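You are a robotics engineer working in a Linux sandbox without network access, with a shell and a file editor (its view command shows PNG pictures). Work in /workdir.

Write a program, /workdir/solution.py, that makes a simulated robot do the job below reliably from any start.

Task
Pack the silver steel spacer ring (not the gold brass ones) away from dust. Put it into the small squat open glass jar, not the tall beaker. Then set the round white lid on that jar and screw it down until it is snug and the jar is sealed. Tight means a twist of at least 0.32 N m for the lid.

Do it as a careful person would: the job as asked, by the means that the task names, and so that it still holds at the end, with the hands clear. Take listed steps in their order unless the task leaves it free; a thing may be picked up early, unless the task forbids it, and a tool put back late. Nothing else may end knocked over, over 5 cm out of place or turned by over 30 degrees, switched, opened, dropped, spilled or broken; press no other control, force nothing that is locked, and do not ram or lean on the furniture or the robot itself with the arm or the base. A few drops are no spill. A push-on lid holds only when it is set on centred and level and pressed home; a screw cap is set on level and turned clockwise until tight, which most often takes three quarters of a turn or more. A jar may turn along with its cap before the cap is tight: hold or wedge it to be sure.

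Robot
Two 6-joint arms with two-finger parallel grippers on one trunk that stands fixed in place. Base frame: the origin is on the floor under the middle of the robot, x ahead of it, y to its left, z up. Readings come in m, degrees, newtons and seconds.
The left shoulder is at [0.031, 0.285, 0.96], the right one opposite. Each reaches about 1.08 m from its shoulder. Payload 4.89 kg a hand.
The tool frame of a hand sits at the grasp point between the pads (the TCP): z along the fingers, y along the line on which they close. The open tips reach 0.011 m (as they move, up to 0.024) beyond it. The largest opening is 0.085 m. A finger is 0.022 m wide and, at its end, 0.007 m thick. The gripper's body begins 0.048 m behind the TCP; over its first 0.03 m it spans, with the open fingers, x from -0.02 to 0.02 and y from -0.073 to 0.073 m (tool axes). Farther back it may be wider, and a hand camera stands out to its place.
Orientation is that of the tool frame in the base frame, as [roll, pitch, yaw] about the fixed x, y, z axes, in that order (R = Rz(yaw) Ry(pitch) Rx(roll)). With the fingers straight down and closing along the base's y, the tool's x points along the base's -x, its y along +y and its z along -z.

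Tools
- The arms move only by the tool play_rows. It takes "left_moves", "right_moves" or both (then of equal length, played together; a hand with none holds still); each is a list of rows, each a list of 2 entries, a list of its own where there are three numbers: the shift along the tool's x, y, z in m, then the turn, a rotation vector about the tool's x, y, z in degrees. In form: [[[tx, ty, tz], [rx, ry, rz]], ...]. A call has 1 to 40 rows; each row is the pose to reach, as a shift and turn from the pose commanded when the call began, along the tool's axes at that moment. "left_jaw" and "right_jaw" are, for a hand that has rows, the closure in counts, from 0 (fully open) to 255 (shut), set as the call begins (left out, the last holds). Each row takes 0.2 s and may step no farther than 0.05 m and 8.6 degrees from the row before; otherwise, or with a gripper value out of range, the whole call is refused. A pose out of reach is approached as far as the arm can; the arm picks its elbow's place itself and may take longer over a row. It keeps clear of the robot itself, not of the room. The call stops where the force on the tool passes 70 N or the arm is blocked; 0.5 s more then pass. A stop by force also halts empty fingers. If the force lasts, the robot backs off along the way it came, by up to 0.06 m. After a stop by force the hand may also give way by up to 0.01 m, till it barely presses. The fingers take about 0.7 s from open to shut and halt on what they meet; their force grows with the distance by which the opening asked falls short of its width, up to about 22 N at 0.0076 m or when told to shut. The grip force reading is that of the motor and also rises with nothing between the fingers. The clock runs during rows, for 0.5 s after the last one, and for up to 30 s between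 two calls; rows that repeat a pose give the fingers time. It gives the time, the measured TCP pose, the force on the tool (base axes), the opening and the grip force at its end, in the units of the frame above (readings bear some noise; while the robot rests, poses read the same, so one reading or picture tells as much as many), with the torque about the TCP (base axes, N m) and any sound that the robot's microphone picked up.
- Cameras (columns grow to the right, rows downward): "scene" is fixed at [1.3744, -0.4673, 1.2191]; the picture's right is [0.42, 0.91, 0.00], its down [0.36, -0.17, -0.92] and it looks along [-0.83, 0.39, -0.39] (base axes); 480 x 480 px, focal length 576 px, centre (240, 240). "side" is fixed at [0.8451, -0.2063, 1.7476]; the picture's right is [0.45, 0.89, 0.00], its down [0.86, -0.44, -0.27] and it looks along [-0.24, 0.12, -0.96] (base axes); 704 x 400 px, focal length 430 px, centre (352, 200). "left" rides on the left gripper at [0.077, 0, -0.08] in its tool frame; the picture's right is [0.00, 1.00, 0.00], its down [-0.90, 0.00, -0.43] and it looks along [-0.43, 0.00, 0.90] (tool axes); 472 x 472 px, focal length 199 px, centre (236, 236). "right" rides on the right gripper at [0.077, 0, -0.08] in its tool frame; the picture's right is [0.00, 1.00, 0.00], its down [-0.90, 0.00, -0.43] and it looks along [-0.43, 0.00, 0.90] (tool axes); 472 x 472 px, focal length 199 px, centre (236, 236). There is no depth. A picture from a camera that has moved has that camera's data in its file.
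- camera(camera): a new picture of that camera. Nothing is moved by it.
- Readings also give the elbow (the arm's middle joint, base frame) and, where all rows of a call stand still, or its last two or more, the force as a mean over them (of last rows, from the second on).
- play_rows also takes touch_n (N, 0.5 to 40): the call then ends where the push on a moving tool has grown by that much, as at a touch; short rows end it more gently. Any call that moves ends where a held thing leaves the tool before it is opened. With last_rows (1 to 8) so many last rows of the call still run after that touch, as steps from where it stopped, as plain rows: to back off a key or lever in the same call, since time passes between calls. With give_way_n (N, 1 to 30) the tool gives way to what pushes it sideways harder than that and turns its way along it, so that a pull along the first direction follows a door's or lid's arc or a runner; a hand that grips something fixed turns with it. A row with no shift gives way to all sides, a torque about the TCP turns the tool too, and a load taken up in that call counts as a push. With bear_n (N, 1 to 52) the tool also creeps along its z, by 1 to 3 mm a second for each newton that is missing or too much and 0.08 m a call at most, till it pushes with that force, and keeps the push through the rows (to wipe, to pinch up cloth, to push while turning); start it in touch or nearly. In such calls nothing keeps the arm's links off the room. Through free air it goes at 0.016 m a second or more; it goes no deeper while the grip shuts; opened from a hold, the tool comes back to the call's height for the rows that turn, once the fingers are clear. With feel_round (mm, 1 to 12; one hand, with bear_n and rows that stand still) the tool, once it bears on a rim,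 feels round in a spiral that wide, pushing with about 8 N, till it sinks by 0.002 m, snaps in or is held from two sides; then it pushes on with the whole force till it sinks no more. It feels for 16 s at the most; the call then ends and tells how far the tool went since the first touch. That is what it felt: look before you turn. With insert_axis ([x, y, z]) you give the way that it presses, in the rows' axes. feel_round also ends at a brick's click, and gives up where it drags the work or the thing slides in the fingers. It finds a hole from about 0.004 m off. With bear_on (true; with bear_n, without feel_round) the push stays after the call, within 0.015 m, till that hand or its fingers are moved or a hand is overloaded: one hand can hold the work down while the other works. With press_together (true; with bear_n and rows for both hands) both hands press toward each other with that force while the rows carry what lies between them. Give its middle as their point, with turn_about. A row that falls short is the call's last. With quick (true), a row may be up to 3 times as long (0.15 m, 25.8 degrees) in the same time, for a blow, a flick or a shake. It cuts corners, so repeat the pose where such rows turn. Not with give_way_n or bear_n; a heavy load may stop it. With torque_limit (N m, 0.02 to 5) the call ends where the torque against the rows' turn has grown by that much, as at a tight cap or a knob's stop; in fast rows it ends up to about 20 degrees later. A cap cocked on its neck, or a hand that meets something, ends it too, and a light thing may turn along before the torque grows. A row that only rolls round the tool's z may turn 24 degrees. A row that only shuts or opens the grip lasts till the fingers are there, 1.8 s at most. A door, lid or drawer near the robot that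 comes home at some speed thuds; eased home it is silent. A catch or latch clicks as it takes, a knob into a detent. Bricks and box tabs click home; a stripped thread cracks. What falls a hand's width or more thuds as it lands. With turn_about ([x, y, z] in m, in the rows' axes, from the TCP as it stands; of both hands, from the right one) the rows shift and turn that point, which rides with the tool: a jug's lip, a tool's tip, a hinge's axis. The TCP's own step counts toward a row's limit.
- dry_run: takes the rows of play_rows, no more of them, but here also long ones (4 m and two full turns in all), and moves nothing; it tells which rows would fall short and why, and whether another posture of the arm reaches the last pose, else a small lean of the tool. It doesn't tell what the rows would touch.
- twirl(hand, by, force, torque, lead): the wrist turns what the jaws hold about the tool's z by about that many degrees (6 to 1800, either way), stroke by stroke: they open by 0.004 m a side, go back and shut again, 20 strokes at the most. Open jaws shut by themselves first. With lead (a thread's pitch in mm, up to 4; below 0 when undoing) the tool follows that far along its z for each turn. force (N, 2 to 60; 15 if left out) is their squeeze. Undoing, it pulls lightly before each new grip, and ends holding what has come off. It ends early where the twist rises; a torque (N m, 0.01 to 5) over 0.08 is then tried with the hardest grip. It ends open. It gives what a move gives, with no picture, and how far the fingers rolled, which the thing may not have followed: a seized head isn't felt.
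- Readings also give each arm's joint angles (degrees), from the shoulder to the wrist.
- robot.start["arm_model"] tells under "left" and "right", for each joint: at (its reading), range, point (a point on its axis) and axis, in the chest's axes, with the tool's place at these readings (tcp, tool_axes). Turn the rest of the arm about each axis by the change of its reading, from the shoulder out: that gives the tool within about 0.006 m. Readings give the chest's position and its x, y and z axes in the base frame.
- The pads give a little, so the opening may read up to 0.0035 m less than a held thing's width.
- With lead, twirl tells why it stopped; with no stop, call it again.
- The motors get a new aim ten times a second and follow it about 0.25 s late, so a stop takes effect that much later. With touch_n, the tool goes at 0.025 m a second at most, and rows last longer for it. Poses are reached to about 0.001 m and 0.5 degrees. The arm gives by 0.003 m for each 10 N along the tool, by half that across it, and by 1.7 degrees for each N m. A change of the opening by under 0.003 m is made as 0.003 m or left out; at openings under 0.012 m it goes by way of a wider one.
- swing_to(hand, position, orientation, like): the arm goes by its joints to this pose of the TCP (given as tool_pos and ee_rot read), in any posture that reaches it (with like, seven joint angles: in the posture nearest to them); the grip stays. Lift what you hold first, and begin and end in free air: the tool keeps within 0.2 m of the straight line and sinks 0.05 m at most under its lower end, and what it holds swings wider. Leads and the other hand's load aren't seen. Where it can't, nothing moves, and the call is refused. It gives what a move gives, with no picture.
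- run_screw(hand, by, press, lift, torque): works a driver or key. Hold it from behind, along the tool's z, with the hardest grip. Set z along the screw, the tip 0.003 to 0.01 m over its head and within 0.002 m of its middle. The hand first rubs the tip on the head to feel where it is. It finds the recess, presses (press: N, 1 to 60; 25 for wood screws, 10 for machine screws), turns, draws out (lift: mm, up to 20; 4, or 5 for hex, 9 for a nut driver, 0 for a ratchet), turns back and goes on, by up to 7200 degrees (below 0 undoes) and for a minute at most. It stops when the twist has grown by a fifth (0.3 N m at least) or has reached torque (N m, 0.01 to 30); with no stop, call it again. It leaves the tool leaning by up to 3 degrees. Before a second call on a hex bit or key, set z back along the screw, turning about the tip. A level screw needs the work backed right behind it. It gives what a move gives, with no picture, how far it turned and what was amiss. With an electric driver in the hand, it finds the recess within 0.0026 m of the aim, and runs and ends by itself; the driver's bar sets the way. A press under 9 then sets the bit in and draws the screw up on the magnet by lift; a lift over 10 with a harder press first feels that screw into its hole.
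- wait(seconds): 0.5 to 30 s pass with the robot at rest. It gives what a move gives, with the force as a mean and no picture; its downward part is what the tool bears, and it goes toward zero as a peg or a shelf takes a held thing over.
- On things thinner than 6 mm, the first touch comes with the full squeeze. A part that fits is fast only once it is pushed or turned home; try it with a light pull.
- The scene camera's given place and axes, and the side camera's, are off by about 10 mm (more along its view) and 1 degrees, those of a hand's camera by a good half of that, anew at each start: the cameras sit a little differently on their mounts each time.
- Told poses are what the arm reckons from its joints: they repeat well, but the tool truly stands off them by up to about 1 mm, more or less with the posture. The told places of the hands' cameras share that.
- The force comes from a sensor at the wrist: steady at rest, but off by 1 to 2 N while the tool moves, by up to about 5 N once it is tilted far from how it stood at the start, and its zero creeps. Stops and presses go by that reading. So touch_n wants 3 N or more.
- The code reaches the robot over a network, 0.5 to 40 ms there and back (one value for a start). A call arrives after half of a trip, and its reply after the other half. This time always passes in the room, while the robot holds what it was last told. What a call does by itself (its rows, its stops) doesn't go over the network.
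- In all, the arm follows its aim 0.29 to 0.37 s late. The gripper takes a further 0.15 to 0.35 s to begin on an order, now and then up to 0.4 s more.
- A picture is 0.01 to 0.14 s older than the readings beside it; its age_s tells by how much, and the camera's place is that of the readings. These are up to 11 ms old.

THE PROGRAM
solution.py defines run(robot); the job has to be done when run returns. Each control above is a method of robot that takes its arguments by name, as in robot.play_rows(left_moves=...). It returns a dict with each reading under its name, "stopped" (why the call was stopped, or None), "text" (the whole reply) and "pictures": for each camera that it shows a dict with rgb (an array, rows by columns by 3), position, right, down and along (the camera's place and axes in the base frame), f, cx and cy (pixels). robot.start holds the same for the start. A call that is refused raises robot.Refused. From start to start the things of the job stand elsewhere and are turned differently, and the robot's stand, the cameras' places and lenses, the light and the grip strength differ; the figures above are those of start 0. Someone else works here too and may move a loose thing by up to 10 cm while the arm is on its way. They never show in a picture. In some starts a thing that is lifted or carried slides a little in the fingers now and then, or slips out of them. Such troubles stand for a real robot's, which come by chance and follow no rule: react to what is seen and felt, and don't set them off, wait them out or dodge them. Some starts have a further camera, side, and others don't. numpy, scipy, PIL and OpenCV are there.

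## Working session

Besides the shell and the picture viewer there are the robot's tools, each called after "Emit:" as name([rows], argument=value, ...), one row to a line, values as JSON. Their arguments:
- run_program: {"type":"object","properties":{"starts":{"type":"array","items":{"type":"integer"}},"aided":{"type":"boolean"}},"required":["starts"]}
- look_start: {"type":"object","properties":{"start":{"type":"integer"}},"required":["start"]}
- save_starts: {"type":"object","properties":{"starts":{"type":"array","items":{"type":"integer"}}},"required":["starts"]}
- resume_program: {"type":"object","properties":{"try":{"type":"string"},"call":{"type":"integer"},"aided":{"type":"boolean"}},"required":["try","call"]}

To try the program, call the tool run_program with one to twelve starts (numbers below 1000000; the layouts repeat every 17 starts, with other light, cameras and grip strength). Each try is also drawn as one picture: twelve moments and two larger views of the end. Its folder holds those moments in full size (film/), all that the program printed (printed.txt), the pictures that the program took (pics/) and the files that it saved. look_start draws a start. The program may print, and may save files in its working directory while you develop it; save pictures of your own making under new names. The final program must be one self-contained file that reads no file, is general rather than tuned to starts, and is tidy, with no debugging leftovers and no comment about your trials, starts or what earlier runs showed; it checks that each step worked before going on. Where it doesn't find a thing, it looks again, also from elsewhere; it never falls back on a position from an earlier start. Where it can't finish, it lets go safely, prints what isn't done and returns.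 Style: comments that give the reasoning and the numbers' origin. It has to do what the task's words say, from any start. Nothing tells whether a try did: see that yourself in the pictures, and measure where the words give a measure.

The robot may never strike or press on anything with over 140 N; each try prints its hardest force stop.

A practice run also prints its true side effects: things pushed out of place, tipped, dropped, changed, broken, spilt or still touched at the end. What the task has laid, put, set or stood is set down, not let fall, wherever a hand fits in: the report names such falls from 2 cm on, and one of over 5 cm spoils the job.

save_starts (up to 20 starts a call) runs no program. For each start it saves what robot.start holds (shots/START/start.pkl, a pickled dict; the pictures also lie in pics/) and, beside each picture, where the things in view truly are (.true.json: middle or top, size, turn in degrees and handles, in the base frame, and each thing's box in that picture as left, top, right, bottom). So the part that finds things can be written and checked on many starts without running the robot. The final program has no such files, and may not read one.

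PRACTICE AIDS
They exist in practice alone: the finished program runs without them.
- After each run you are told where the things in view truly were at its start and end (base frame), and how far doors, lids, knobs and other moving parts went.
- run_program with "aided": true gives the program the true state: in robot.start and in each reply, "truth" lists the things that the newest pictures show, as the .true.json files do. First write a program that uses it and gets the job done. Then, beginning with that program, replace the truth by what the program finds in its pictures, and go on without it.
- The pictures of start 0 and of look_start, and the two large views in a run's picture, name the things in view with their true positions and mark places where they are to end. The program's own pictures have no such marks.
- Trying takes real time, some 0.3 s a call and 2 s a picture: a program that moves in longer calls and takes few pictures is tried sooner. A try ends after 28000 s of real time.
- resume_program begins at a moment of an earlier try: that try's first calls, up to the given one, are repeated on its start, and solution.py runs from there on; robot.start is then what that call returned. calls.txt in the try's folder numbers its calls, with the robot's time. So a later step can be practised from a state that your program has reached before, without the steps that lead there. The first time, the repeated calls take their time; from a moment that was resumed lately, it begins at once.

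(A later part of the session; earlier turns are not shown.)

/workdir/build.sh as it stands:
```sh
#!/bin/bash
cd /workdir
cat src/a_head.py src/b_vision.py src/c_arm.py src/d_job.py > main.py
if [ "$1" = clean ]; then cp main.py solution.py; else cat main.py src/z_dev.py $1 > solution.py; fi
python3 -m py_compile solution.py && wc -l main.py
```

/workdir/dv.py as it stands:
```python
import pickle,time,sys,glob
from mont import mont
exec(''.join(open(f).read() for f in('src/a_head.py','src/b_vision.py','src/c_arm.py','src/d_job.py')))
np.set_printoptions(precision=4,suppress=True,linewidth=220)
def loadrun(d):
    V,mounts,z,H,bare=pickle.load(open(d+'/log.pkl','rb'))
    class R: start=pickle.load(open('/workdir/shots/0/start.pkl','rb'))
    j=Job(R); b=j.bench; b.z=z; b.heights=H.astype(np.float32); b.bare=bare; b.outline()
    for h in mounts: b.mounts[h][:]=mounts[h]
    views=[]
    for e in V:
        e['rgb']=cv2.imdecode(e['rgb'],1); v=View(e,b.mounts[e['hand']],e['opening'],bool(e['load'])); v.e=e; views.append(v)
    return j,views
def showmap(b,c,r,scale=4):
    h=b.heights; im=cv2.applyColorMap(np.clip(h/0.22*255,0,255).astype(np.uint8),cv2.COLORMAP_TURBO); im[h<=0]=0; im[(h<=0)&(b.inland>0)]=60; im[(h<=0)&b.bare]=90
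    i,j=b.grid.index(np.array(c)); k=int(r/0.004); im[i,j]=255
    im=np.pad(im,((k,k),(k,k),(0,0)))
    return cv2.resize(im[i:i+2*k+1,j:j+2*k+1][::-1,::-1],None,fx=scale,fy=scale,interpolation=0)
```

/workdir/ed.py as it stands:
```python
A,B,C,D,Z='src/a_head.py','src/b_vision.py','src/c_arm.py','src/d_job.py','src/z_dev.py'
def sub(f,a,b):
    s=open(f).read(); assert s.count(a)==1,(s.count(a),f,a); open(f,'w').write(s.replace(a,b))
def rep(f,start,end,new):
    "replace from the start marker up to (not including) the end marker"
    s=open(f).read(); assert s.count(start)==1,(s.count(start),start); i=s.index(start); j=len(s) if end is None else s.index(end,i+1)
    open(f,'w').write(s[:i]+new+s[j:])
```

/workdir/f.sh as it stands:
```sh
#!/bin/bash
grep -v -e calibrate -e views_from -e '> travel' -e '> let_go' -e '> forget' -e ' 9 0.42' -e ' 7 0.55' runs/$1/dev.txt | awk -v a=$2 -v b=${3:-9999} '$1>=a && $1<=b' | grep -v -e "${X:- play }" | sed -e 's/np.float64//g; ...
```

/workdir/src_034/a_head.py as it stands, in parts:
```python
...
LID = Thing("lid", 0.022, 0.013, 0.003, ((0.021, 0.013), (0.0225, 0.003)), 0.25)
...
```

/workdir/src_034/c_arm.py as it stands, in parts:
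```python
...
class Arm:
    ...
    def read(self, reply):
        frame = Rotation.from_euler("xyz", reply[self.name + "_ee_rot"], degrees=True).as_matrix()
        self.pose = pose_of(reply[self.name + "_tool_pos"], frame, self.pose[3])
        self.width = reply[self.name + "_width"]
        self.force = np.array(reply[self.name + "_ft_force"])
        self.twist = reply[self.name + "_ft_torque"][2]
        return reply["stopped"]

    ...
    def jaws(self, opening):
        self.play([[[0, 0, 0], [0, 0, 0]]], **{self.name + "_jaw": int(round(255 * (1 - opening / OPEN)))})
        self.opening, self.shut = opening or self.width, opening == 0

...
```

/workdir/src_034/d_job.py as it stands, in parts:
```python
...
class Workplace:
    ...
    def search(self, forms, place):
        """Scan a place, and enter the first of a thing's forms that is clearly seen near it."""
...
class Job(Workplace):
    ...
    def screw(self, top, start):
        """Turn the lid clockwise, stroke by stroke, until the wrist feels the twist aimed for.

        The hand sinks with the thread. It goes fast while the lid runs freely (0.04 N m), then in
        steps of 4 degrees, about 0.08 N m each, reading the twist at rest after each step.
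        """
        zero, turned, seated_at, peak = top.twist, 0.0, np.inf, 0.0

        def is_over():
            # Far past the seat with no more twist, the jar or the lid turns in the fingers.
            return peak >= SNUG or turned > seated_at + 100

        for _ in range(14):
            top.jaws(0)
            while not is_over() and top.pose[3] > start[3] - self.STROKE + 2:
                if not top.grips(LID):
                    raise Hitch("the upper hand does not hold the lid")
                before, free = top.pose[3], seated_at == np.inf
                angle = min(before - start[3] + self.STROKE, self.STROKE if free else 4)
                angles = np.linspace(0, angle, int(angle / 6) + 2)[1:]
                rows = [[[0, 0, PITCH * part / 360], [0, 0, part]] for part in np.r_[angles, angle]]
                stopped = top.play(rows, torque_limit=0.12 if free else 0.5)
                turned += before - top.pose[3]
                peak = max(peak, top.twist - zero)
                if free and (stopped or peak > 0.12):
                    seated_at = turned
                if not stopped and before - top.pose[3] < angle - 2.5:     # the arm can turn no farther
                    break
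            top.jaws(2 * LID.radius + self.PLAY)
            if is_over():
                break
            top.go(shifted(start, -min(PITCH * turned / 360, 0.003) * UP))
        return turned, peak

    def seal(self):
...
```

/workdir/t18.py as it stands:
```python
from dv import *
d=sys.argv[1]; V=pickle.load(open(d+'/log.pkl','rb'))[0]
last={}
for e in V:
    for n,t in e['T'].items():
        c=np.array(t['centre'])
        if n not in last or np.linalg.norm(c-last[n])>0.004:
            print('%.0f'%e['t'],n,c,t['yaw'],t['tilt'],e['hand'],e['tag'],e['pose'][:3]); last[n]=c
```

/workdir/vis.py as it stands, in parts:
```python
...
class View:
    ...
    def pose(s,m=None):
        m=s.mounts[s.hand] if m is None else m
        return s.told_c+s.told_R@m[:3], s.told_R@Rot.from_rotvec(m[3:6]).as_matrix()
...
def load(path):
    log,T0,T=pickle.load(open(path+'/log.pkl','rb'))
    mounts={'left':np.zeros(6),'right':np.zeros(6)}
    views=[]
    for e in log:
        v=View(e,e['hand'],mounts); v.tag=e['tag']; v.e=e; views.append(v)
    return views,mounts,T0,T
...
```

```bash
cd /workdir; X=zzz W=170 ./f.sh 034_start110 160 275 | grep -v -e 'see jar' -e 'see spacer on'| head -40; for s in 88 90 92 107 110; do python3 t18.py runs/034_start$s 2>&1 | cut -c1-140 | head -8; echo; done
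```

```text
 163.0 play l 1 {left_jaw: 147} [0.923 0.6233 0.9919] [173.7 -7.8 53.7] F [0.0 -0.9 -0.2] Tz 0.01 w 0.036 0.1 
 170.7 play l 35 {} [0.9602 0.6282 0.9314] [-179.8 30.0 -118.0] F [-0.5 -2.0 0.5] Tz 0.01 w 0.036 0.0 
 170.7 see steel spacer 1 0.008 [0.89 ERR 0.2 -0.3]
 173.0 play l 7 {} [0.9247 0.5614 0.9319] [-180.0 29.8 -117.7] F [-0.5 -1.5 0.1] Tz -0.01 w 0.036 0.0 
 173.0 = sight steel spacer [ 0.9586 0.6256 0.7913 62.1631 0.  -30. ] cer [0.961 0.631 0.765] y-15 t0 jar [0.594 0.59 0.786] y158 t0 lid [0.721 0.693 0.766] y-45 t0
 180.0 play l 32 {touch_n: 5} [0.9584 0.6263 0.8056] [-180.0 29.8 -117.7] F [-0.2 -1.8 0.4] Tz 0.02 w 0.036 0.0 
 181.6 play l 5 {touch_n: 5} [0.959 0.6251 0.7973] [179.9 30.5 -117.8] F [0.2 -1.8 1.0] Tz 0.05 w 0.036 0.1 
 185.1 play l 22 {touch_n: 4} [0.9588 0.6253 0.7872] [-179.8 30.1 -118.1] F [-0.3 -1.5 1.8] Tz 0.01 w 0.036 0.1 ["row 15 left hand: TOUCH
 185.1 = feel_down -0.0005971025172430977
 186.4 play l 3 {} [0.9578 0.6248 0.7902] [179.8 29.7 -117.8] F [-0.6 -1.5 0.5] Tz -0.03 w 0.036 0.1 
 187.6 play l 1 {left_jaw: 255} [0.9578 0.6248 0.7902] [179.8 29.7 -117.8] F [-1.1 -1.6 0.6] Tz -0.05 w 0.0 31.4 
 187.6 ! grasp Hitchthe jaws missed the steel spacer
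 187.6 ! pack Hitchthe jaws missed the steel spacer
 189.0 play l 1 {left_jaw: 162} [0.9576 0.6258 0.79 ] [179.8 29.7 -117.8] F [-0.8 -1.9 0.1] Tz -0.02 w 0.0307 0.1 
 191.4 play l 9 {} [0.9352 0.5807 0.8928] [179.8 29.6 -117.8] F [-0.6 -1.5 0.4] Tz -0.03 w 0.0307 0.0 
 191.4 > pack
 191.4 > scan [0.5944 0.5893]
 192.9 play l 1 {left_jaw: 0} [0.9352 0.5807 0.8928] [179.8 29.6 -117.8] F [-0.9 -1.3 0.2] Tz -0.07 w 0.0853 0.0 
 198.6 play l 25 {} [0.5939 0.5891 0.9916] [-179.7 0.0 -22.6] F [-0.3 -0.1 -0.9] Tz 0.0 w 0.0853 0.0 
 216.2 = look_into_jar -796
 216.2 > scan [0.9613 0.6307]
 228.2 play l 1 {left_jaw: 0} [0.5945 0.5894 0.9928] [180.0 0.0 57.5] F [0.2 0.0 -0.3] Tz -0.01 w 0.0853 0.0 
 233.1 play l 21 {} [0.9209 0.6208 0.9932] [173.6 -7.9 53.8] F [-0.3 -0.8 -0.4] Tz 0.01 w 0.0853 0.0 
 252.3 see steel spacer 9 0.01 [0.71 ERR 0.5 -0.5]
 252.3 = plan_carry left [ 0.905  0.6031 0.7914 21.2681 0.  -20. ] 0.0148
 252.3 > grasp left steel spacer [ 0.905 0.6031 0.7914 21.2681 0. -20. ]
 268.5 play l 1 {left_jaw: 147} [0.9215 0.6217 0.9922] [-173.7 -7.5 -27.6] F [0.4 -0.7 0.1] Tz 0.01 w 0.036 0.0 
 274.4 play l 26 {} [0.9378 0.616 0.9163] [-179.6 19.9 -158.6] F [0.3 -0.9 0.3] Tz 0.03 w 0.036 0.0 
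 274.4 see steel spacer 1 0.008 [0.90 ERR 0.2 -0.2]
3 steel spacer [ 0.802 -0.276  0.765] 43.0 0 left views_from [0.5522 0.164  1.1174]
3 crystal jar [ 0.924 -0.121  0.786] 81.0 0 left views_from [0.5522 0.164  1.1174]
96 lid [ 0.95  -0.02   0.766] -90.0 0 right views_from [ 0.8821 -0.1323  0.9925]
196 steel spacer [ 0.796 -0.339  0.765] 36.0 0 right views_from [ 0.885  -0.1345  0.9916]
338 steel spacer [ 0.923 -0.121  0.769] 0.0 0 right views_from [ 0.8848 -0.1347  0.9904]
432 lid [ 0.942 -0.049  0.802] -30.0 0 right sight [ 0.9419 -0.0517  0.8226]
459 lid [ 0.923 -0.122  0.813] -30.0 0 right sight [ 0.931  -0.1206  0.9089]
505 steel spacer [ 0.879 -0.079  0.769] -2.0 0 left sight [ 0.8677 -0.072   0.8659]

4 steel spacer [ 0.588 -0.1    0.765] -19.0 0 left views_from [0.5584 0.5937 1.0902]
4 crystal jar [0.246 0.15  0.786] 131.0 0 left views_from [0.5584 0.5937 1.0902]
142 lid [0.4   0.13  0.766] -90.0 0 left views_from [0.5397 0.0006 0.9922]
293 steel spacer [ 0.642 -0.084  0.765] -22.0 0 left views_from [0.2463 0.1487 0.9918]
421 steel spacer [0.32  0.146 0.787] 103.0 2 right sight [0.3185 0.1463 0.8114]
449 steel spacer [0.245 0.149 0.769] 103.0 0 left views_from [0.2457 0.1495 0.9897]
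545 lid [0.32  0.142 0.788] -65.0 0 left sight [0.3206 0.1414 0.8055]
590 lid [0.245 0.15  0.813] -65.0 0 right sight [0.2444 0.136  0.866 ]

4 steel spacer [ 0.795 -0.254  0.765] -78.0 0 left views_from [0.5592 0.3331 1.1176]
4 crystal jar [0.815 0.098 0.786] 19.0 0 left views_from [0.5592 0.3331 1.1176]
98 lid [ 0.95  -0.07   0.766] -90.0 0 left views_from [0.8153 0.0978 0.9807]
214 steel spacer [ 0.798 -0.185  0.765] -78.0 0 left views_from [0.8153 0.0973 0.9902]
328 steel spacer [ 0.804 -0.246  0.765] -77.0 0 left views_from [0.8153 0.0965 0.9903]
479 steel spacer [ 0.804 -0.255  0.765] -71.0 0 left views_from [0.8158 0.0974 0.9906]
610 steel spacer [0.816 0.097 0.769] -110.0 0 left views_from [0.8154 0.0977 0.9904]
735 lid [ 0.913 -0.029  0.766] -99.0 0 left views_from [0.8373 0.0408 0.99  ]

3 steel spacer [ 0.588 -0.1    0.765] -19.0 0 left views_from [0.5461 0.4422 1.1348]
3 crystal jar [0.246 0.15  0.786] 131.0 0 left views_from [0.5461 0.4422 1.1348]
98 lid [0.4   0.13  0.766] -90.0 0 left views_from [0.4102 0.1104 0.9893]
287 steel spacer [ 0.62  -0.017  0.765] -31.0 0 left views_from [0.247  0.1493 0.9902]
439 steel spacer [0.314 0.116 0.789] -28.0 0 left sight [0.3159 0.1153 0.811 ]
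458 steel spacer [0.246 0.15  0.769] -30.0 0 left views_from [0.2472 0.1502 0.9896]
553 lid [0.321 0.142 0.786] -26.0 0 left sight [0.321  0.142  0.8044]
595 lid [0.247 0.15  0.813] -25.0 0 right sight [0.2446 0.1367 0.8658]

3 steel spacer [0.961 0.631 0.765] -15.0 0 left views_from [0.4438 0.5404 1.07  ]
3 crystal jar [0.594 0.59  0.786] 158.0 0 left views_from [0.4438 0.5404 1.07  ]
3 lid [0.721 0.693 0.766] -45.0 0 left views_from [0.4438 0.5404 1.07  ]
200 steel spacer [0.908 0.605 0.765] -18.0 0 left views_from [0.5951 0.5897 0.9925]
300 steel spacer [0.669 0.592 0.804] -39.0 0 left sight [0.6659 0.5921 0.8298]
321 steel spacer [0.595 0.59  0.769] -52.0 0 left views_from [0.5941 0.5889 0.9917]
408 lid [0.654 0.635 0.788] -40.0 0 left sight [0.6542 0.6345 0.807 ]
436 lid [0.594 0.59  0.813] -39.0 0 left views_from [0.7361 0.4481 0.9926]
```

```bash
cd /workdir; for d in runs/034_* runs/033_*; do grep -B3 '= screw' $d/dev.txt | grep play | sed -e 's/.*F \[/[/' -e "s/\[\"\|\['.*//" | awk '{printf "%s%s%s Tz %s w%s | ", $1,$2,$3,$5,$7} END {print ""}'; done; X=zzz W=150 ./f.sh 034_start86 425 473
```

```text
[0.4,1.1,-0.8] Tz 0.43 w0.0437 | [0.9,1.1,-0.7] Tz 0.49 w0.0437 | [-0.2,0.7,-0.8] Tz -0.01 w0.0556 | 
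[0.1,-0.2,0.6] Tz 0.4 w0.0435 | [0.5,-0.2,0.6] Tz 0.49 w0.0435 | [0.4,0.1,0.2] Tz -0.01 w0.0548 | 
[-0.3,-0.7,0.3] Tz 0.44 w0.0435 | [0.0,-0.7,0.2] Tz 0.54 w0.0435 | [-0.4,-0.4,0.0] Tz 0.01 w0.0557 | 
[0.9,0.7,0.4] Tz 0.47 w0.0437 | [1.0,0.2,-0.3] Tz 0.53 w0.0437 | [-0.1,0.3,0.2] Tz 0.01 w0.055 | 
[0.6,0.4,-0.8] Tz 0.42 w0.0436 | [-0.6,0.6,-0.7] Tz 0.51 w0.0436 | [-0.5,0.8,-0.7] Tz 0.02 w0.0548 | 
[-0.6,0.4,0.4] Tz 0.44 w0.0436 | [1.0,0.1,-0.1] Tz 0.51 w0.0436 | [-0.1,0.1,-0.1] Tz -0.03 w0.0553 | 
[3.0,0.9,0.5] Tz 0.38 w0.0435 | [2.2,0.7,0.6] Tz 0.47 w0.0435 | [0.9,1.1,1.3] Tz 0.01 w0.0549 | 
[-0.2,0.4,0.5] Tz 0.46 w0.0435 | [-0.4,0.6,0.3] Tz 0.52 w0.0435 | [-0.4,0.4,0.8] Tz 0.0 w0.0555 | 
[0.3,-0.6,0.6] Tz 0.48 w0.0436 | [0.5,-1.1,0.4] Tz 0.57 w0.0436 | [0.3,-0.5,0.4] Tz 0.04 w0.0548 | 
[-0.5,-0.8,-0.1] Tz 0.38 w0.0435 | [-0.9,-0.8,-1.3] Tz 0.47 w0.0435 | [-0.8,-0.4,-0.9] Tz -0.01 w0.0553 | 
[0.7,-0.1,0.1] Tz 0.49 w0.043 | [-0.5,-0.6,0.8] Tz 0.59 w0.043 | [0.0,-0.1,0.0] Tz -0.01 w0.0553 | 
[1.6,0.4,-0.6] Tz 0.45 w0.043 | [0.6,0.0,0.0] Tz 0.54 w0.043 | [0.5,0.7,-0.2] Tz -0.02 w0.0553 | 
[2.0,1.2,-0.3] Tz 0.41 w0.0435 | [2.3,0.9,-0.4] Tz 0.49 w0.0435 | [-0.9,-0.1,-0.3] Tz -0.01 w0.0557 | 
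[1.4,0.0,-0.6] Tz 0.49 w0.0436 | [0.4,-0.4,0.2] Tz 0.6 w0.0436 | [0.1,-0.1,-0.9] Tz 0.0 w0.0552 | 
[1.2,-1.1,-0.6] Tz 0.46 w0.0432 | [2.4,0.6,-0.2] Tz 0.55 w0.0432 | [0.6,-0.1,-0.5] Tz 0.0 w0.0556 | 
[0.5,0.0,1.2] Tz 0.44 w0.0437 | [0.9,-0.4,0.8] Tz 0.51 w0.0437 | [1.5,-0.7,1.0] Tz 0.0 w0.0552 | 
[-0.8,-1.6,0.5] Tz 0.43 w0.0432 | [1.1,-1.4,0.4] Tz 0.6 w0.0432 | [0.4,0.0,0.1] Tz 0.01 w0.0552 | 
[1.0,-1.2,0.0] Tz 0.46 w0.0436 | [1.1,-1.9,0.1] Tz 0.5 w0.0436 | [-0.1,0.5,0.4] Tz -0.01 w0.0548 | 

[-0.4,0.0,0.6] Tz 0.45 w0.0436 | [0.1,-0.3,0.5] Tz 0.54 w0.0436 | [0.0,0.1,0.8] Tz 0.03 w0.0554 | 

[0.2,-0.7,0.1] Tz 0.43 w0.0435 | [0.3,-1.0,0.5] Tz 0.49 w0.0435 | [0.4,-0.8,-0.5] Tz -0.01 w0.0548 | 
[1.0,0.4,0.6] Tz 0.46 w0.0437 | [1.9,1.2,0.1] Tz 0.53 w0.0437 | [-0.5,-0.2,0.3] Tz 0.0 w0.0551 | 
[-0.4,-0.5,-0.2] Tz 0.49 w0.0432 | [-0.2,-0.2,-0.2] Tz 0.56 w0.0432 | [-0.1,-0.1,-0.4] Tz 0.04 w0.0556 | 
 425.8 play l 11 {} [0.8943 0.1708 0.8295] [-179.8 -0.2 82.1] F [0.2 0.0 -0.1] Tz 0.0 w 0.0558 0.0 
 427.6 play l 1 {left_jaw: 255} [0.8952 0.171 0.8305] [179.9 -0.2 82.2] F [2.8 -0.5 1.3] Tz -0.01 w 0.0437 23.0 
 431.6 play l 13 {torque_limit: 0.12} [0.8955 0.1709 0.8296] [-179.7 0.1 12.5] F [3.1 -0.9 1.4] Tz 0.03 w 0.0437 22.9 
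 433.0 play l 1 {left_jaw: 90} [0.8948 0.1712 0.8286] [-179.7 0.1 12.5] F [-0.1 0.3 0.1] Tz 0.0 w 0.055 0.0 
 435.8 play l 11 {} [0.8948 0.171 0.8289] [-179.8 0.1 82.0] F [0.0 -0.1 0.4] Tz -0.01 w 0.055 0.0 
 437.6 play l 1 {left_jaw: 255} [0.8954 0.1709 0.83 ] [179.7 0.0 82.0] F [3.7 0.5 0.9] Tz -0.03 w 0.0437 23.0 
 439.8 play l 13 {torque_limit: 0.12} [0.8953 0.1706 0.8297] [180.0 -0.2 42.8] F [0.7 0.3 0.5] Tz -0.24 w 0.0437 22.8 [row 9 left hand: the torque gre
 440.8 play l 2 {torque_limit: 0.5} [0.8955 0.1706 0.8297] [-180.0 -0.2 40.1] F [0.6 0.0 0.1] Tz 0.26 w 0.0437 22.2 
 441.8 play l 2 {torque_limit: 0.5} [0.8955 0.1706 0.8296] [-179.9 -0.2 36.0] F [0.3 -0.5 0.1] Tz 0.34 w 0.0437 22.8 
 442.8 play l 2 {torque_limit: 0.5} [0.8959 0.1709 0.8296] [-179.8 -0.4 32.2] F [2.5 1.0 0.2] Tz 0.29 w 0.0437 22.6 
 443.8 play l 2 {torque_limit: 0.5} [0.8965 0.171 0.8296] [-179.7 -0.6 28.3] F [1.9 0.8 0.4] Tz 0.42 w 0.0437 22.8 
 444.8 play l 2 {torque_limit: 0.5} [0.8961 0.1708 0.8297] [180.0 -0.5 24.4] F [0.9 0.7 0.4] Tz 0.47 w 0.0437 22.4 
 445.8 play l 2 {torque_limit: 0.5} [0.8961 0.1709 0.8296] [-179.8 -0.5 20.6] F [1.0 0.2 -0.3] Tz 0.53 w 0.0437 22.8 
 447.0 play l 1 {left_jaw: 90} [0.8957 0.1707 0.8293] [180.0 -0.3 19.5] F [-0.1 0.3 0.2] Tz 0.01 w 0.055 0.1 
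 447.0 = screw 271.1999999968101 0.53
 449.5 play l 7 {} [0.8949 0.1704 0.8904] [180.0 -0.3 19.5] F [0.2 0.4 -0.2] Tz -0.01 w 0.055 0.1 
 456.6 play l 32 {} [0.4812 0.4202 1.0911] [-179.8 -0.1 179.8] F [0.2 0.0 0.3] Tz 0.0 w 0.055 0.0 
 456.6 > release right 0.09
 458.0 play r 1 {right_jaw: 0} [0.8825 0.1636 0.787 ] [178.9 -70.1 36.0] F [-4.8 -0.5 0.6] Tz -0.27 w 0.085 0.1 
 460.0 play r 7 {} [0.8822 0.1632 0.8768] [178.9 -70.0 36.0] F [-4.5 -0.6 0.1] Tz -0.23 w 0.085 0.1 
 460.0 > fold right False
 468.3 play r 38 {} [ 0.641 -0.4204 1.0893] [-179.7 -70.2 -0.2] F [-4.9 -1.8 -0.9] Tz 0.32 w 0.085 0.1 
 469.1 play r 1 {} [ 0.64 -0.4199 1.0906] [-179.7 -70.2 -0.2] F [-5.0 -1.7 -0.8] Tz 0.28 w 0.085 0.1 
 473.0 swin r 0 {} [ 0.4803 -0.4204 1.0904] [179.8 -0.1 -180.0] F [-0.1 -0.6 0.0] Tz 0.01 w 0.085 0.1 
 473.0 END cer [0.896 0.171 0.769] y59 t0 jar [0.897 0.172 0.786] y-159 t0 lid [0.897 0.172 0.81 ] y-67 t0 real 1084.7607908248901
```

```bash
cd /workdir; python3 - <<'E'
from ed import *
sub(D,"zero, turned, seated_at, peak = top.twist, 0.0, np.inf, 0.0","zero, stroke, turned, seated_at, peak = top.twist, self.STROKE, 0.0, np.inf, 0.0")
sub(D,"top.pose[3] > start[3] - self.STROKE + 2:","top.pose[3] > start[3] - stroke + 2:")
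sub(D,"angle = min(before - start[3] + self.STROKE, self.STROKE if free else 4)","angle = min(before - start[3] + stroke, stroke if free else 4)")
sub(D,"""            top.jaws(2 * LID.radius + self.PLAY)
            if is_over():
""","""            top.jaws(2 * LID.radius + self.PLAY)
            if top.twist - zero > 0.12:
                # A twist that outlasts the grip is not the lid's: the hand has met something.
                stroke, seated_at, peak = start[3] - top.pose[3] - 20, np.inf, 0.0
            if is_over():
""")
E
./build.sh
```

```text
1571 main.py
```

Emit:
run_program(starts=[95,96,97,98,99,100,101,102,103,105,108,113], aided=true)

```text
start 95: the program ran to its end; ended at 463 s after 217 calls; force stops 0; side effects: none; picture: runs/035_start95/film.png
truly, at the start (base frame, m): steel spacer middle [0.929, -0.075, 0.765], turned -118.0 degrees; crystal jar middle [0.798, 0.199, 0.786], turned -177.0 degrees
truly, at the end (base frame, m): steel spacer middle [0.798, 0.205, 0.769], turned -161.0 degrees; crystal jar middle [0.799, 0.201, 0.786], turned 177.0 degrees
truly, parts that move: upper mirror knob turns from 0 (shut) to 120 (open) degrees: 0 at the start, 0 to 0 on the way, 0 at the end; lower mirror knob turns from 0 (shut) to 120 (open) degrees: 0 at the start, 0 to 0 on the way, 0 at the end; waveplate lever turns from 0 (shut) to 46 (open) degrees: -0 at the start, -0 to -0 on the way, -0 at the end
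The spacer is in the jar; the lid was turned 270 degrees, to 0.53 N m.

start 96: the program ran to its end; ended at 556 s after 255 calls; force stops 0; side effects: none; picture: runs/035_start96/film.png
truly, at the start (base frame, m): steel spacer middle [0.908, -0.154, 0.765], turned 51.0 degrees; crystal jar middle [0.983, 0.333, 0.786], turned -131.0 degrees
truly, at the end (base frame, m): steel spacer middle [0.985, 0.334, 0.769], turned -10.0 degrees; crystal jar middle [0.983, 0.332, 0.786], turned -130.0 degrees
truly, parts that move: upper mirror knob turns from 0 (shut) to 120 (open) degrees: 0 at the start, 0 to 0 on the way, 0 at the end; lower mirror knob turns from 0 (shut) to 120 (open) degrees: 0 at the start, 0 to 0 on the way, 0 at the end; waveplate lever turns from 0 (shut) to 46 (open) degrees: -0 at the start, -0 to -0 on the way, -0 at the end; pump line valve knob turns from 0 (shut) to 90 (open) degrees: 0 at the start, 0 to 0 on the way, 0 at the end; vent valve knob turns from 0 (shut) to 90 (open) degrees: 0 at the start, 0 to 0 on the way, 0 at the end
The spacer is in the jar; the lid was turned 264 degrees, to 0.55 N m.

start 97: the program ran to its end; ended at 616 s after 291 calls; force stops 0; side effects: none; picture: runs/035_start97/film.png
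truly, at the start (base frame, m): steel spacer middle [0.892, -0.197, 0.765], turned -159.0 degrees; crystal jar middle [0.76, 0.183, 0.786], turned 0.0 degrees
truly, at the end (base frame, m): steel spacer middle [0.762, 0.184, 0.769], turned 167.0 degrees; crystal jar middle [0.762, 0.184, 0.786], turned -2.0 degrees
truly, parts that move: upper mirror knob turns from 0 (shut) to 120 (open) degrees: 0 at the start, 0 to 0 on the way, 0 at the end; lower mirror knob turns from 0 (shut) to 120 (open) degrees: 0 at the start, 0 to 0 on the way, 0 at the end; waveplate lever turns from 0 (shut) to 46 (open) degrees: -0 at the start, -0 to -0 on the way, -0 at the end; filter wheel turns from 0 (shut) to 270 (open) degrees: 0 at the start, 0 to 0 on the way, 0 at the end; beam shutter slides from 0 (shut) to 25 (open) mm: 0 at the start, 0 to 0 on the way, 0 at the end
Once more: the jaws missed the steel spacer
The spacer is in the jar; the lid was turned 267 degrees, to 0.55 N m.

start 98: the program ran to its end; ended at 766 s after 354 calls; force stops 0; side effects: none; picture: runs/035_start98/film.png
truly, at the start (base frame, m): steel spacer middle [0.829, -0.194, 0.765], turned -169.0 degrees; crystal jar middle [0.946, 0.084, 0.786], turned 105.0 degrees
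truly, at the end (base frame, m): steel spacer middle [0.948, 0.085, 0.769], turned -166.0 degrees; crystal jar middle [0.947, 0.083, 0.786], turned 104.0 degrees
truly, parts that move: upper mirror knob turns from 0 (shut) to 120 (open) degrees: 0 at the start, 0 to 0 on the way, 0 at the end; lower mirror knob turns from 0 (shut) to 120 (open) degrees: 0 at the start, 0 to 0 on the way, 0 at the end; waveplate lever turns from 0 (shut) to 46 (open) degrees: -0 at the start, -0 to -0 on the way, -0 at the end; filter wheel turns from 0 (shut) to 270 (open) degrees: 0 at the start, 0 to 0 on the way, 0 at the end
Once more: the steel spacer has been moved
The spacer is in the jar; the lid was turned 261 degrees, to 0.48 N m.
Once more: the left arm stopped short (stopped in row 5 (left hand): the held thing left the tool; the commanded pose is now the measured one)

start 99: the program ran to its end; ended at 704 s after 336 calls; force stops 0; side effects: none; picture: runs/035_start99/film.png
truly, at the start (base frame, m): steel spacer middle [0.771, -0.244, 0.765], turned 102.0 degrees; crystal jar middle [0.745, 0.009, 0.786], turned 131.0 degrees
truly, at the end (base frame, m): steel spacer middle [0.746, 0.011, 0.769], turned 95.0 degrees; crystal jar middle [0.745, 0.009, 0.786], turned 132.0 degrees
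truly, parts that move: upper mirror knob turns from 0 (shut) to 120 (open) degrees: 0 at the start, 0 to 0 on the way, 0 at the end; lower mirror knob turns from 0 (shut) to 120 (open) degrees: 0 at the start, 0 to 0 on the way, 0 at the end; waveplate lever turns from 0 (shut) to 46 (open) degrees: -0 at the start, -0 to -0 on the way, -0 at the end
Once more: the jaws missed the steel spacer
Once more: the lid has been moved
The spacer is in the jar; the lid was turned 262 degrees, to 0.50 N m.

start 100: the program ran to its end; ended at 654 s after 327 calls; force stops 0; side effects: none; picture: runs/035_start100/film.png
truly, at the start (base frame, m): steel spacer middle [0.855, -0.22, 0.765], turned -133.0 degrees; crystal jar middle [0.762, -0.023, 0.786], turned -119.0 degrees; hex key middle [0.985, -0.44, 0.762], turned -90.0 degrees; cured mirror middle [0.983, -0.3, 0.768], turned -98.0 degrees; waveplate lever middle [1.064, -0.329, 0.854], turned to -0.0 degrees (shut 0.0, open 46.0)
truly, at the end (base frame, m): steel spacer middle [0.761, -0.025, 0.769], turned 177.0 degrees; crystal jar middle [0.762, -0.023, 0.786], turned -120.0 degrees
truly, parts that move: waveplate lever turns from 0 (shut) to 46 (open) degrees: -0 at the start, -0 to -0 on the way, -0 at the end; upper mirror knob turns from 0 (shut) to 120 (open) degrees: 0 at the start, 0 to 0 on the way, 0 at the end; lower mirror knob turns from 0 (shut) to 120 (open) degrees: 0 at the start, 0 to 0 on the way, 0 at the end; filter wheel turns from 0 (shut) to 270 (open) degrees: 0 at the start, 0 to 0 on the way, 0 at the end; beam shutter slides from 0 (shut) to 25 (open) mm: 0 at the start, 0 to 0 on the way, 0 at the end
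Once more: the right arm stopped short (stopped in row 5 (right hand): the held thing left the tool; the commanded pose is now the measured one)
Once more: the steel spacer has been moved
The spacer is in the jar; the lid was turned 263 degrees, to 0.52 N m.

start 101: the program ran to its end; ended at 588 s after 289 calls; force stops 0; side effects: none; picture: runs/035_start101/film.png
truly, at the start (base frame, m): steel spacer middle [0.826, 0.079, 0.765], turned -123.0 degrees; crystal jar middle [0.898, 0.129, 0.786], turned 49.0 degrees
truly, at the end (base frame, m): steel spacer middle [0.9, 0.13, 0.769], turned 112.0 degrees; crystal jar middle [0.9, 0.129, 0.786], turned 48.0 degrees
truly, parts that move: upper mirror knob turns from 0 (shut) to 120 (open) degrees: 0 at the start, 0 to 0 on the way, 0 at the end; lower mirror knob turns from 0 (shut) to 120 (open) degrees: 0 at the start, 0 to 0 on the way, 0 at the end
Once more: the lid did not settle on the jar
The spacer is in the jar; the lid was turned 263 degrees, to 0.48 N m.

start 102: the program ran to its end; ended at 567 s after 275 calls; force stops 0; side effects: none; picture: runs/035_start102/film.png
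truly, at the start (base frame, m): steel spacer middle [0.814, -0.4, 0.765], turned 159.0 degrees; crystal jar middle [0.73, 0.132, 0.786], turned -114.0 degrees
truly, at the end (base frame, m): steel spacer middle [0.731, 0.133, 0.769], turned 60.0 degrees; crystal jar middle [0.73, 0.133, 0.786], turned -124.0 degrees
truly, parts that move: waveplate lever turns from 0 (shut) to 46 (open) degrees: -0 at the start, -0 to -0 on the way, -0 at the end; upper mirror knob turns from 0 (shut) to 120 (open) degrees: 0 at the start, 0 to 0 on the way, 0 at the end; lower mirror knob turns from 0 (shut) to 120 (open) degrees: 0 at the start, 0 to 0 on the way, 0 at the end; filter wheel turns from 0 (shut) to 270 (open) degrees: 0 at the start, 0 to 0 on the way, 0 at the end; beam shutter slides from 0 (shut) to 25 (open) mm: 0 at the start, 0 to 0 on the way, 0 at the end
Once more: the steel spacer has been moved
The spacer is in the jar; the lid was turned 275 degrees, to 0.55 N m.

start 103: the program ran to its end; ended at 451 s after 219 calls; force stops 0; side effects: none; picture: runs/035_start103/film.png
truly, at the start (base frame, m): steel spacer middle [0.81, 0.083, 0.765], turned 175.0 degrees; crystal jar middle [0.895, 0.172, 0.786], turned -150.0 degrees
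truly, at the end (base frame, m): steel spacer middle [0.896, 0.175, 0.769], turned 56.0 degrees; crystal jar middle [0.896, 0.174, 0.786], turned -160.0 degrees
truly, parts that move: upper mirror knob turns from 0 (shut) to 120 (open) degrees: 0 at the start, 0 to 0 on the way, 0 at the end; lower mirror knob turns from 0 (shut) to 120 (open) degrees: 0 at the start, 0 to 0 on the way, 0 at the end; waveplate lever turns from 0 (shut) to 46 (open) degrees: -0 at the start, -0 to -0 on the way, -0 at the end
The spacer is in the jar; the lid was turned 274 degrees, to 0.52 N m.

start 105: the program ran to its end; ended at 503 s after 237 calls; force stops 0; side effects: none; picture: runs/035_start105/film.png
truly, at the start (base frame, m): steel spacer middle [0.802, -0.276, 0.765], turned 43.0 degrees; crystal jar middle [0.924, -0.121, 0.786], turned 81.0 degrees
truly, at the end (base frame, m): steel spacer middle [0.922, -0.122, 0.769], turned 4.0 degrees; crystal jar middle [0.924, -0.121, 0.786], turned 81.0 degrees
truly, parts that move: upper mirror knob turns from 0 (shut) to 120 (open) degrees: 0 at the start, 0 to 0 on the way, 0 at the end; lower mirror knob turns from 0 (shut) to 120 (open) degrees: 0 at the start, 0 to 0 on the way, 0 at the end; waveplate lever turns from 0 (shut) to 46 (open) degrees: -0 at the start, -0 to -0 on the way, -0 at the end; filter wheel turns from 0 (shut) to 270 (open) degrees: 0 at the start, 0 to 0 on the way, 0 at the end; beam shutter slides from 0 (shut) to 25 (open) mm: 0 at the start, 0 to 0 on the way, 0 at the end
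The spacer is in the jar; the lid was turned 266 degrees, to 0.49 N m.

start 108: the program ran to its end; ended at 772 s after 360 calls; force stops 0; side effects: none; picture: runs/035_start108/film.png
truly, at the start (base frame, m): steel spacer middle [0.969, -0.378, 0.765], turned 160.0 degrees; crystal jar middle [0.807, 0.077, 0.786], turned -142.0 degrees; upper mirror knob middle [1.067, -0.232, 0.862], turned to 0.0 degrees (shut 0.0, open 120.0)
truly, at the end (base frame, m): steel spacer middle [0.807, 0.078, 0.769], turned 55.0 degrees; crystal jar middle [0.807, 0.077, 0.786], turned -142.0 degrees
truly, parts that move: upper mirror knob turns from 0 (shut) to 120 (open) degrees: 0 at the start, 0 to 0 on the way, 0 at the end; waveplate lever turns from 0 (shut) to 46 (open) degrees: -0 at the start, -0 to -0 on the way, -0 at the end; lower mirror knob turns from 0 (shut) to 120 (open) degrees: 0 at the start, 0 to 0 on the way, 0 at the end; filter wheel turns from 0 (shut) to 270 (open) degrees: 0 at the start, 0 to 0 on the way, 0 at the end; beam shutter slides from 0 (shut) to 25 (open) mm: 0 at the start, 0 to 0 on the way, 0 at the end
Once more: the steel spacer has been moved
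Once more: the right arm stopped short (stopped in row 17 (right hand): the held thing left the tool; the commanded pose is now the measured one)
The spacer is in the jar; the lid was turned 261 degrees, to 0.48 N m.

start 113: the program ran to its end; ended at 663 s after 310 calls; force stops 0; side effects: none; picture: runs/035_start113/film.png
truly, at the start (base frame, m): steel spacer middle [0.908, -0.154, 0.765], turned 51.0 degrees; crystal jar middle [0.983, 0.333, 0.786], turned -131.0 degrees
truly, at the end (base frame, m): steel spacer middle [0.985, 0.332, 0.769], turned -2.0 degrees; crystal jar middle [0.984, 0.333, 0.786], turned -129.0 degrees
truly, parts that move: vent valve knob turns from 0 (shut) to 90 (open) degrees: 0 at the start, 0 to 0 on the way, 0 at the end; upper mirror knob turns from 0 (shut) to 120 (open) degrees: 0 at the start, 0 to 0 on the way, 0 at the end; lower mirror knob turns from 0 (shut) to 120 (open) degrees: 0 at the start, 0 to 0 on the way, 0 at the end; waveplate lever turns from 0 (shut) to 46 (open) degrees: -0 at the start, -0 to -0 on the way, -0 at the end; pump button slides from 0 (shut) to 4 (open) mm: -0 at the start, -0 to -0 on the way, -0 at the end; pump line valve knob turns from 0 (shut) to 90 (open) degrees: 0 at the start, 0 to 0 on the way, 0 at the end
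The spacer is in the jar; the lid was turned 263 degrees, to 0.52 N m.
```

```bash
cd /workdir; cp -r src src_035; grep -h END runs/035_*/dev.txt | cut -c1-125; t=$(grep -m1 'did not settle' runs/035_start101/dev.txt | awk '{print int($1)}'); X=zzz W=170 ./f.sh 035_start101 $((t-50)) $((t+20)); python3 t18.py runs/035_start101 | cut -c1-120
```

```text
 653.9 END cer [ 0.761 -0.025  0.769] y177 t0 jar [ 0.762 -0.023  0.786] y-120 t0 lid [ 0.762 -0.023  0.81 ] y45 t0 real 1523
 588.0 END cer [0.9   0.13  0.769] y112 t0 jar [0.9   0.129 0.786] y48 t0 lid [0.9   0.129 0.81 ] y89 t0 real 1409.1787343025
 566.5 END cer [0.731 0.133 0.769] y60 t0 jar [0.73  0.133 0.786] y-124 t0 lid [0.73  0.133 0.81 ] y-65 t0 real 1348.43208622
 451.2 END cer [0.896 0.175 0.769] y56 t0 jar [0.896 0.174 0.786] y-160 t0 lid [0.896 0.174 0.81 ] y-63 t0 real 1091.12641620
 502.7 END cer [ 0.922 -0.122  0.769] y4 t0 jar [ 0.924 -0.121  0.786] y81 t0 lid [ 0.924 -0.121  0.81 ] y72 t0 real 1172.950
 772.2 END cer [0.807 0.078 0.769] y55 t0 jar [0.807 0.077 0.786] y-142 t0 lid [0.807 0.077 0.81 ] y-47 t0 real 1878.69592332
 663.1 END cer [0.985 0.332 0.769] y-2 t0 jar [0.984 0.333 0.786] y-129 t0 lid [0.984 0.333 0.81 ] y-51 t0 real 1482.33103275
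 462.9 END cer [0.798 0.205 0.769] y-161 t0 jar [0.799 0.201 0.786] y177 t0 lid [0.799 0.202 0.81 ] y-41 t0 real 1036.0664875
 556.2 END cer [0.985 0.334 0.769] y-10 t0 jar [0.983 0.332 0.786] y-130 t0 lid [0.983 0.332 0.81 ] y-57 t0 real 1281.8081407
 616.0 END cer [0.762 0.184 0.769] y167 t0 jar [0.762 0.184 0.786] y-2 t0 lid [0.762 0.184 0.81 ] y-30 t0 real 1487.880487442
 765.5 END cer [0.948 0.085 0.769] y-166 t0 jar [0.947 0.083 0.786] y104 t0 lid [0.947 0.083 0.81 ] y95 t0 real 1671.97849392
 703.9 END cer [0.746 0.011 0.769] y95 t0 jar [0.745 0.009 0.786] y132 t0 lid [0.745 0.009 0.81 ] y-18 t0 real 1634.670105695
 289.3 play l 14 {touch_n: 6} [0.901 0.0858 0.8218] [-179.6 -9.9 -91.1] F [0.1 0.7 0.7] Tz 0.0 w 0.0552 0.0 
 289.3 see lid 1 0.008 [0.77 ERR 1.6 -0.2]
 290.7 play l 3 {touch_n: 6} [0.9011 0.0859 0.8218] [179.7 -10.0 -90.4] F [0.2 0.7 0.6] Tz -0.01 w 0.0552 0.0 
 292.3 play l 5 {} [0.901 0.0352 0.8214] [-179.9 -10.3 -91.0] F [0.2 1.2 0.3] Tz -0.02 w 0.0552 0.1 
 292.3 = sight lid [ 0.9011 0.0318 0.7866 89.1502 0.  10. ] cer [0.898 0.129 0.769] y113 t0 jar [0.898 0.129 0.786] y49 t0 lid [0.9 0.03 0.766] y-90 t0
 294.3 play l 7 {touch_n: 5} [0.9011 0.0314 0.8016] [179.9 -9.6 -91.0] F [0.6 0.7 0.5] Tz -0.02 w 0.0552 0.0 
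 296.2 play l 6 {touch_n: 5} [0.9012 0.032 0.7866] [-180.0 -10.3 -90.5] F [0.3 0.6 0.3] Tz -0.01 w 0.0552 0.1 
 298.8 play l 14 {touch_n: 4} [0.9014 0.032 0.7815] [180.0 -10.3 -91.0] F [0.6 0.3 0.6] Tz -0.02 w 0.0552 0.0 ["row 10 left hand: TOUCH
 298.8 = feel_down -7.35296972949051e-05
 300.2 play l 4 {} [0.9008 0.0316 0.7864] [-179.7 -9.9 -91.0] F [0.4 0.8 0.0] Tz -0.04 w 0.0552 0.1 
 302.1 play l 1 {left_jaw: 255} [0.9008 0.0315 0.7866] [179.9 -9.7 -90.9] F [0.2 1.1 0.2] Tz -0.02 w 0.0436 20.9 
 303.7 play l 5 {} [0.9009 0.033 0.8063] [179.9 -9.7 -90.9] F [0.2 0.7 0.0] Tz -0.03 w 0.0436 21.2 
 303.7 CARRY lid 2 2 2 2 2 2 2 2 2 2 2 3 3 3 3 3 3 3 3 3 2 2 2 2 2 2
 306.7 play l 11 {} [0.8639 0.0539 0.8069] [179.7 -9.8 -153.6] F [0.4 0.2 0.1] Tz -0.02 w 0.0436 20.3 
 308.5 play l 6 {touch_n: 6} [0.8578 0.0583 0.8062] [-179.7 -9.5 -170.0] F [-0.4 0.3 0.0] Tz 0.0 w 0.0436 20.4 
 311.6 play l 12 {} [0.8609 0.0616 0.8219] [179.9 -9.9 119.5] F [-1.0 -0.1 -0.1] Tz -0.02 w 0.0436 20.7 
 313.4 play l 6 {touch_n: 6} [0.8648 0.0605 0.8068] [179.8 -9.5 111.4] F [-0.5 -0.3 0.5] Tz 0.0 w 0.0436 20.5 
 315.6 play l 8 {} [0.8853 0.0537 0.8062] [-179.8 -9.7 79.6] F [-1.0 -0.4 0.3] Tz -0.02 w 0.0432 20.2 
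 315.6 INHAND lid [ 0.2 -0.1 -13. ] tilt 3
 315.6 see jar 1 0.008 [0.72 ERR 1.4 -1.9]
 315.6 CARRY lid 3 5 6 6 6 6 6
 317.0 play l 3 {} [0.8851 0.0537 0.8219] [-179.8 -9.7 79.6] F [-1.0 -0.6 0.1] Tz -0.02 w 0.0432 20.6 
 319.6 play l 10 {touch_n: 6} [0.8852 0.0536 0.853 ] [-179.8 -9.7 80.1] F [-0.7 0.1 -0.1] Tz -0.02 w 0.0432 20.2 
 321.1 play l 4 {} [0.8916 0.09 0.8537] [179.6 -9.8 79.7] F [-1.0 -0.8 0.4] Tz -0.02 w 0.0432 19.9 
 323.7 play l 10 {touch_n: 6} [0.8988 0.1253 0.8529] [-179.7 -9.5 80.1] F [-0.8 -0.7 0.4] Tz 0.0 w 0.0432 20.0 
 323.7 = sight jar [ 0.8987 0.1267 0.8332 -100.1425 0.  9.7 ] cer [0.898 0.129 0.769] y113 t0 jar [0.898 0.129 0.786] y49 t0 lid [0.899 0.125 0.846] y80 t3
 325.0 play l 3 {touch_n: 5} [0.8984 0.1269 0.8487] [-180.0 -10.0 79.6] F [-1.0 -0.3 0.1] Tz -0.01 w 0.0432 20.1 
 327.0 wait [-1.1 -0.1 0.2] [0.9 0.3 -0.3]
 327.0 = weigh -0.2
 328.2 play l 3 {} [0.8969 0.1174 0.8486] [-180.0 -10.0 79.6] F [-0.9 0.1 0.1] Tz -0.01 w 0.0432 19.9 
 334.1 play l 26 {touch_n: 4} [0.8971 0.1166 0.8262] [179.6 -9.8 79.7] F [-1.0 -0.4 3.2] Tz 0.0 w 0.0432 20.0 
 334.1 = feel_down None
 334.1 = seat False
 335.7 play l 5 {} [0.897 0.1168 0.8397] [179.6 -9.8 79.7] F [-0.9 -0.3 -0.1] Tz -0.02 w 0.0432 19.7 
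 337.7 wait [-0.9 -0.3 -0.2] [1.0 -0.3 -1.2]
 337.7 = weigh 0.2
 339.3 play l 5 {} [0.8965 0.1157 0.8645] [179.6 -9.8 79.7] F [-1.0 -0.5 0.1] Tz -0.02 w 0.0432 19.5 
 339.3 ! cover Hitchthe lid did not settle on the jar
 339.3 > set_down left [0.88 0.04]
 339.3 CARRY lid 7 7 7 7 5 4 2
 341.2 play l 6 {} [0.8841 0.0577 0.8669] [-180.0 -9.5 68.2] F [-1.2 -0.6 0.1] Tz -0.03 w 0.0432 20.0 
 345.0 play l 16 {touch_n: 6} [0.8793 0.0389 0.8065] [180.0 -9.6 64.3] F [-1.1 -0.2 0.5] Tz 0.0 w 0.0432 19.7 
 346.9 play l 6 {touch_n: 5} [0.8793 0.0386 0.7931] [180.0 -9.6 64.3] F [-0.5 -0.3 0.3] Tz 0.02 w 0.0432 20.6 
 349.8 play l 16 {touch_n: 4} [0.8797 0.0384 0.7834] [180.0 -9.6 64.2] F [-1.3 -0.2 1.1] Tz -0.01 w 0.0432 20.4 ["row 12 left hand: TOUCH
 349.8 = feel_down -0.0032729959835231526
 349.8 > release left 0.07
 351.1 play l 1 {left_jaw: 90} [0.8798 0.0384 0.7835] [180.0 -9.6 64.2] F [-1.0 -0.3 0.4] Tz -0.01 w 0.0552 0.0 
 353.1 play l 7 {} [0.8757 0.0304 0.8531] [180.0 -9.6 64.2] F [-0.9 -0.1 0.4] Tz -0.02 w 0.0552 0.1 
 353.1 > cover
 353.1 > scan [0.88 0.04]
 354.6 play l 1 {left_jaw: 0} [0.8757 0.0304 0.8531] [-180.0 -9.6 63.7] F [-0.9 -0.3 0.3] Tz -0.02 w 0.0853 0.0 
 358.3 play l 15 {} [0.8428 0.056 0.9905] [173.9 -7.7 15.9] F [-0.4 0.2 0.7] Tz 0.0 w 0.0853 0.1 
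3 steel spacer [0.826 0.079 0.765] -123.0 0 left views_from [0.5109 0.2999 1.1332]
3 crystal jar [0.898 0.129 0.786] 49.0 0 left views_from [0.5109 0.2999 1.1332]
97 lid [0.9   0.03  0.766] -90.0 0 left views_from [0.8504 0.1444 0.9963]
189 steel spacer [0.836 0.087 0.787] 108.0 1 left sight [0.8356 0.0863 0.8102]
209 steel spacer [0.898 0.129 0.769] 113.0 0 left views_from [0.8604 0.1422 0.9907]
316 lid [0.885 0.053 0.799] 80.0 3 left sight [0.8853 0.0537 0.8062]
360 lid [0.876 0.035 0.766] 64.0 0 left views_from [0.843  0.0569 0.9906]
454 lid [0.88  0.057 0.787] -9.0 0 left sight [0.8795 0.057  0.8044]
499 lid [0.899 0.13  0.813] -9.0 0 right sight [0.8873 0.1215 0.867 ]
```

```bash
cd /workdir; python3 - <<'E'
import glob,pickle,numpy as np,re
P=[]
for f in glob.glob('shots/*/start.pkl'):
    s=pickle.load(open(f,'rb')); P.append(np.r_[s['left_tool_pos'],s['right_tool_pos'],s['left_ee_rot'][2]%360,s['right_ee_rot'][2]%360])
for f in glob.glob('runs/0*/dev.txt'):
    t=open(f).read(); a=re.search(r"play l 1 \{'left_jaw': 0\} \[([^]]*)\] \[([^]]*)\]",t); b=re.search(r"play r 1 \{'right_jaw': 0\} \[([^]]*)\] \[([^]]*)\]",t)
    if a and b and t.lstrip().startswith('1.') and 'guess_level' in t: P.append(np.r_[[float(x) for x in a[1].split()+b[1].split()],float(a[2].split(',')[2])%360,float(b[2].split(',')[2])%360])
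P=np.array(P); np.set_printoptions(precision=3,suppress=True)
print(len(P)); print(P.min(0)); print(P.max(0)); d=np.linalg.norm(P[:,:2]-P[:,3:5],axis=1); print(np.sort(np.unique(d.round(3)))[:10])
E
ls shots | wc -l
```

```text
119
[  0.383   0.094   1.024   0.373  -0.632   1.026 179.9   179.9  ]
[  0.691   0.523   1.132   0.709   0.08    1.131 180.1   180.2  ]
[0.388 0.393 0.404 0.411 0.412 0.414 0.415 0.421 0.427 0.437]
20
```

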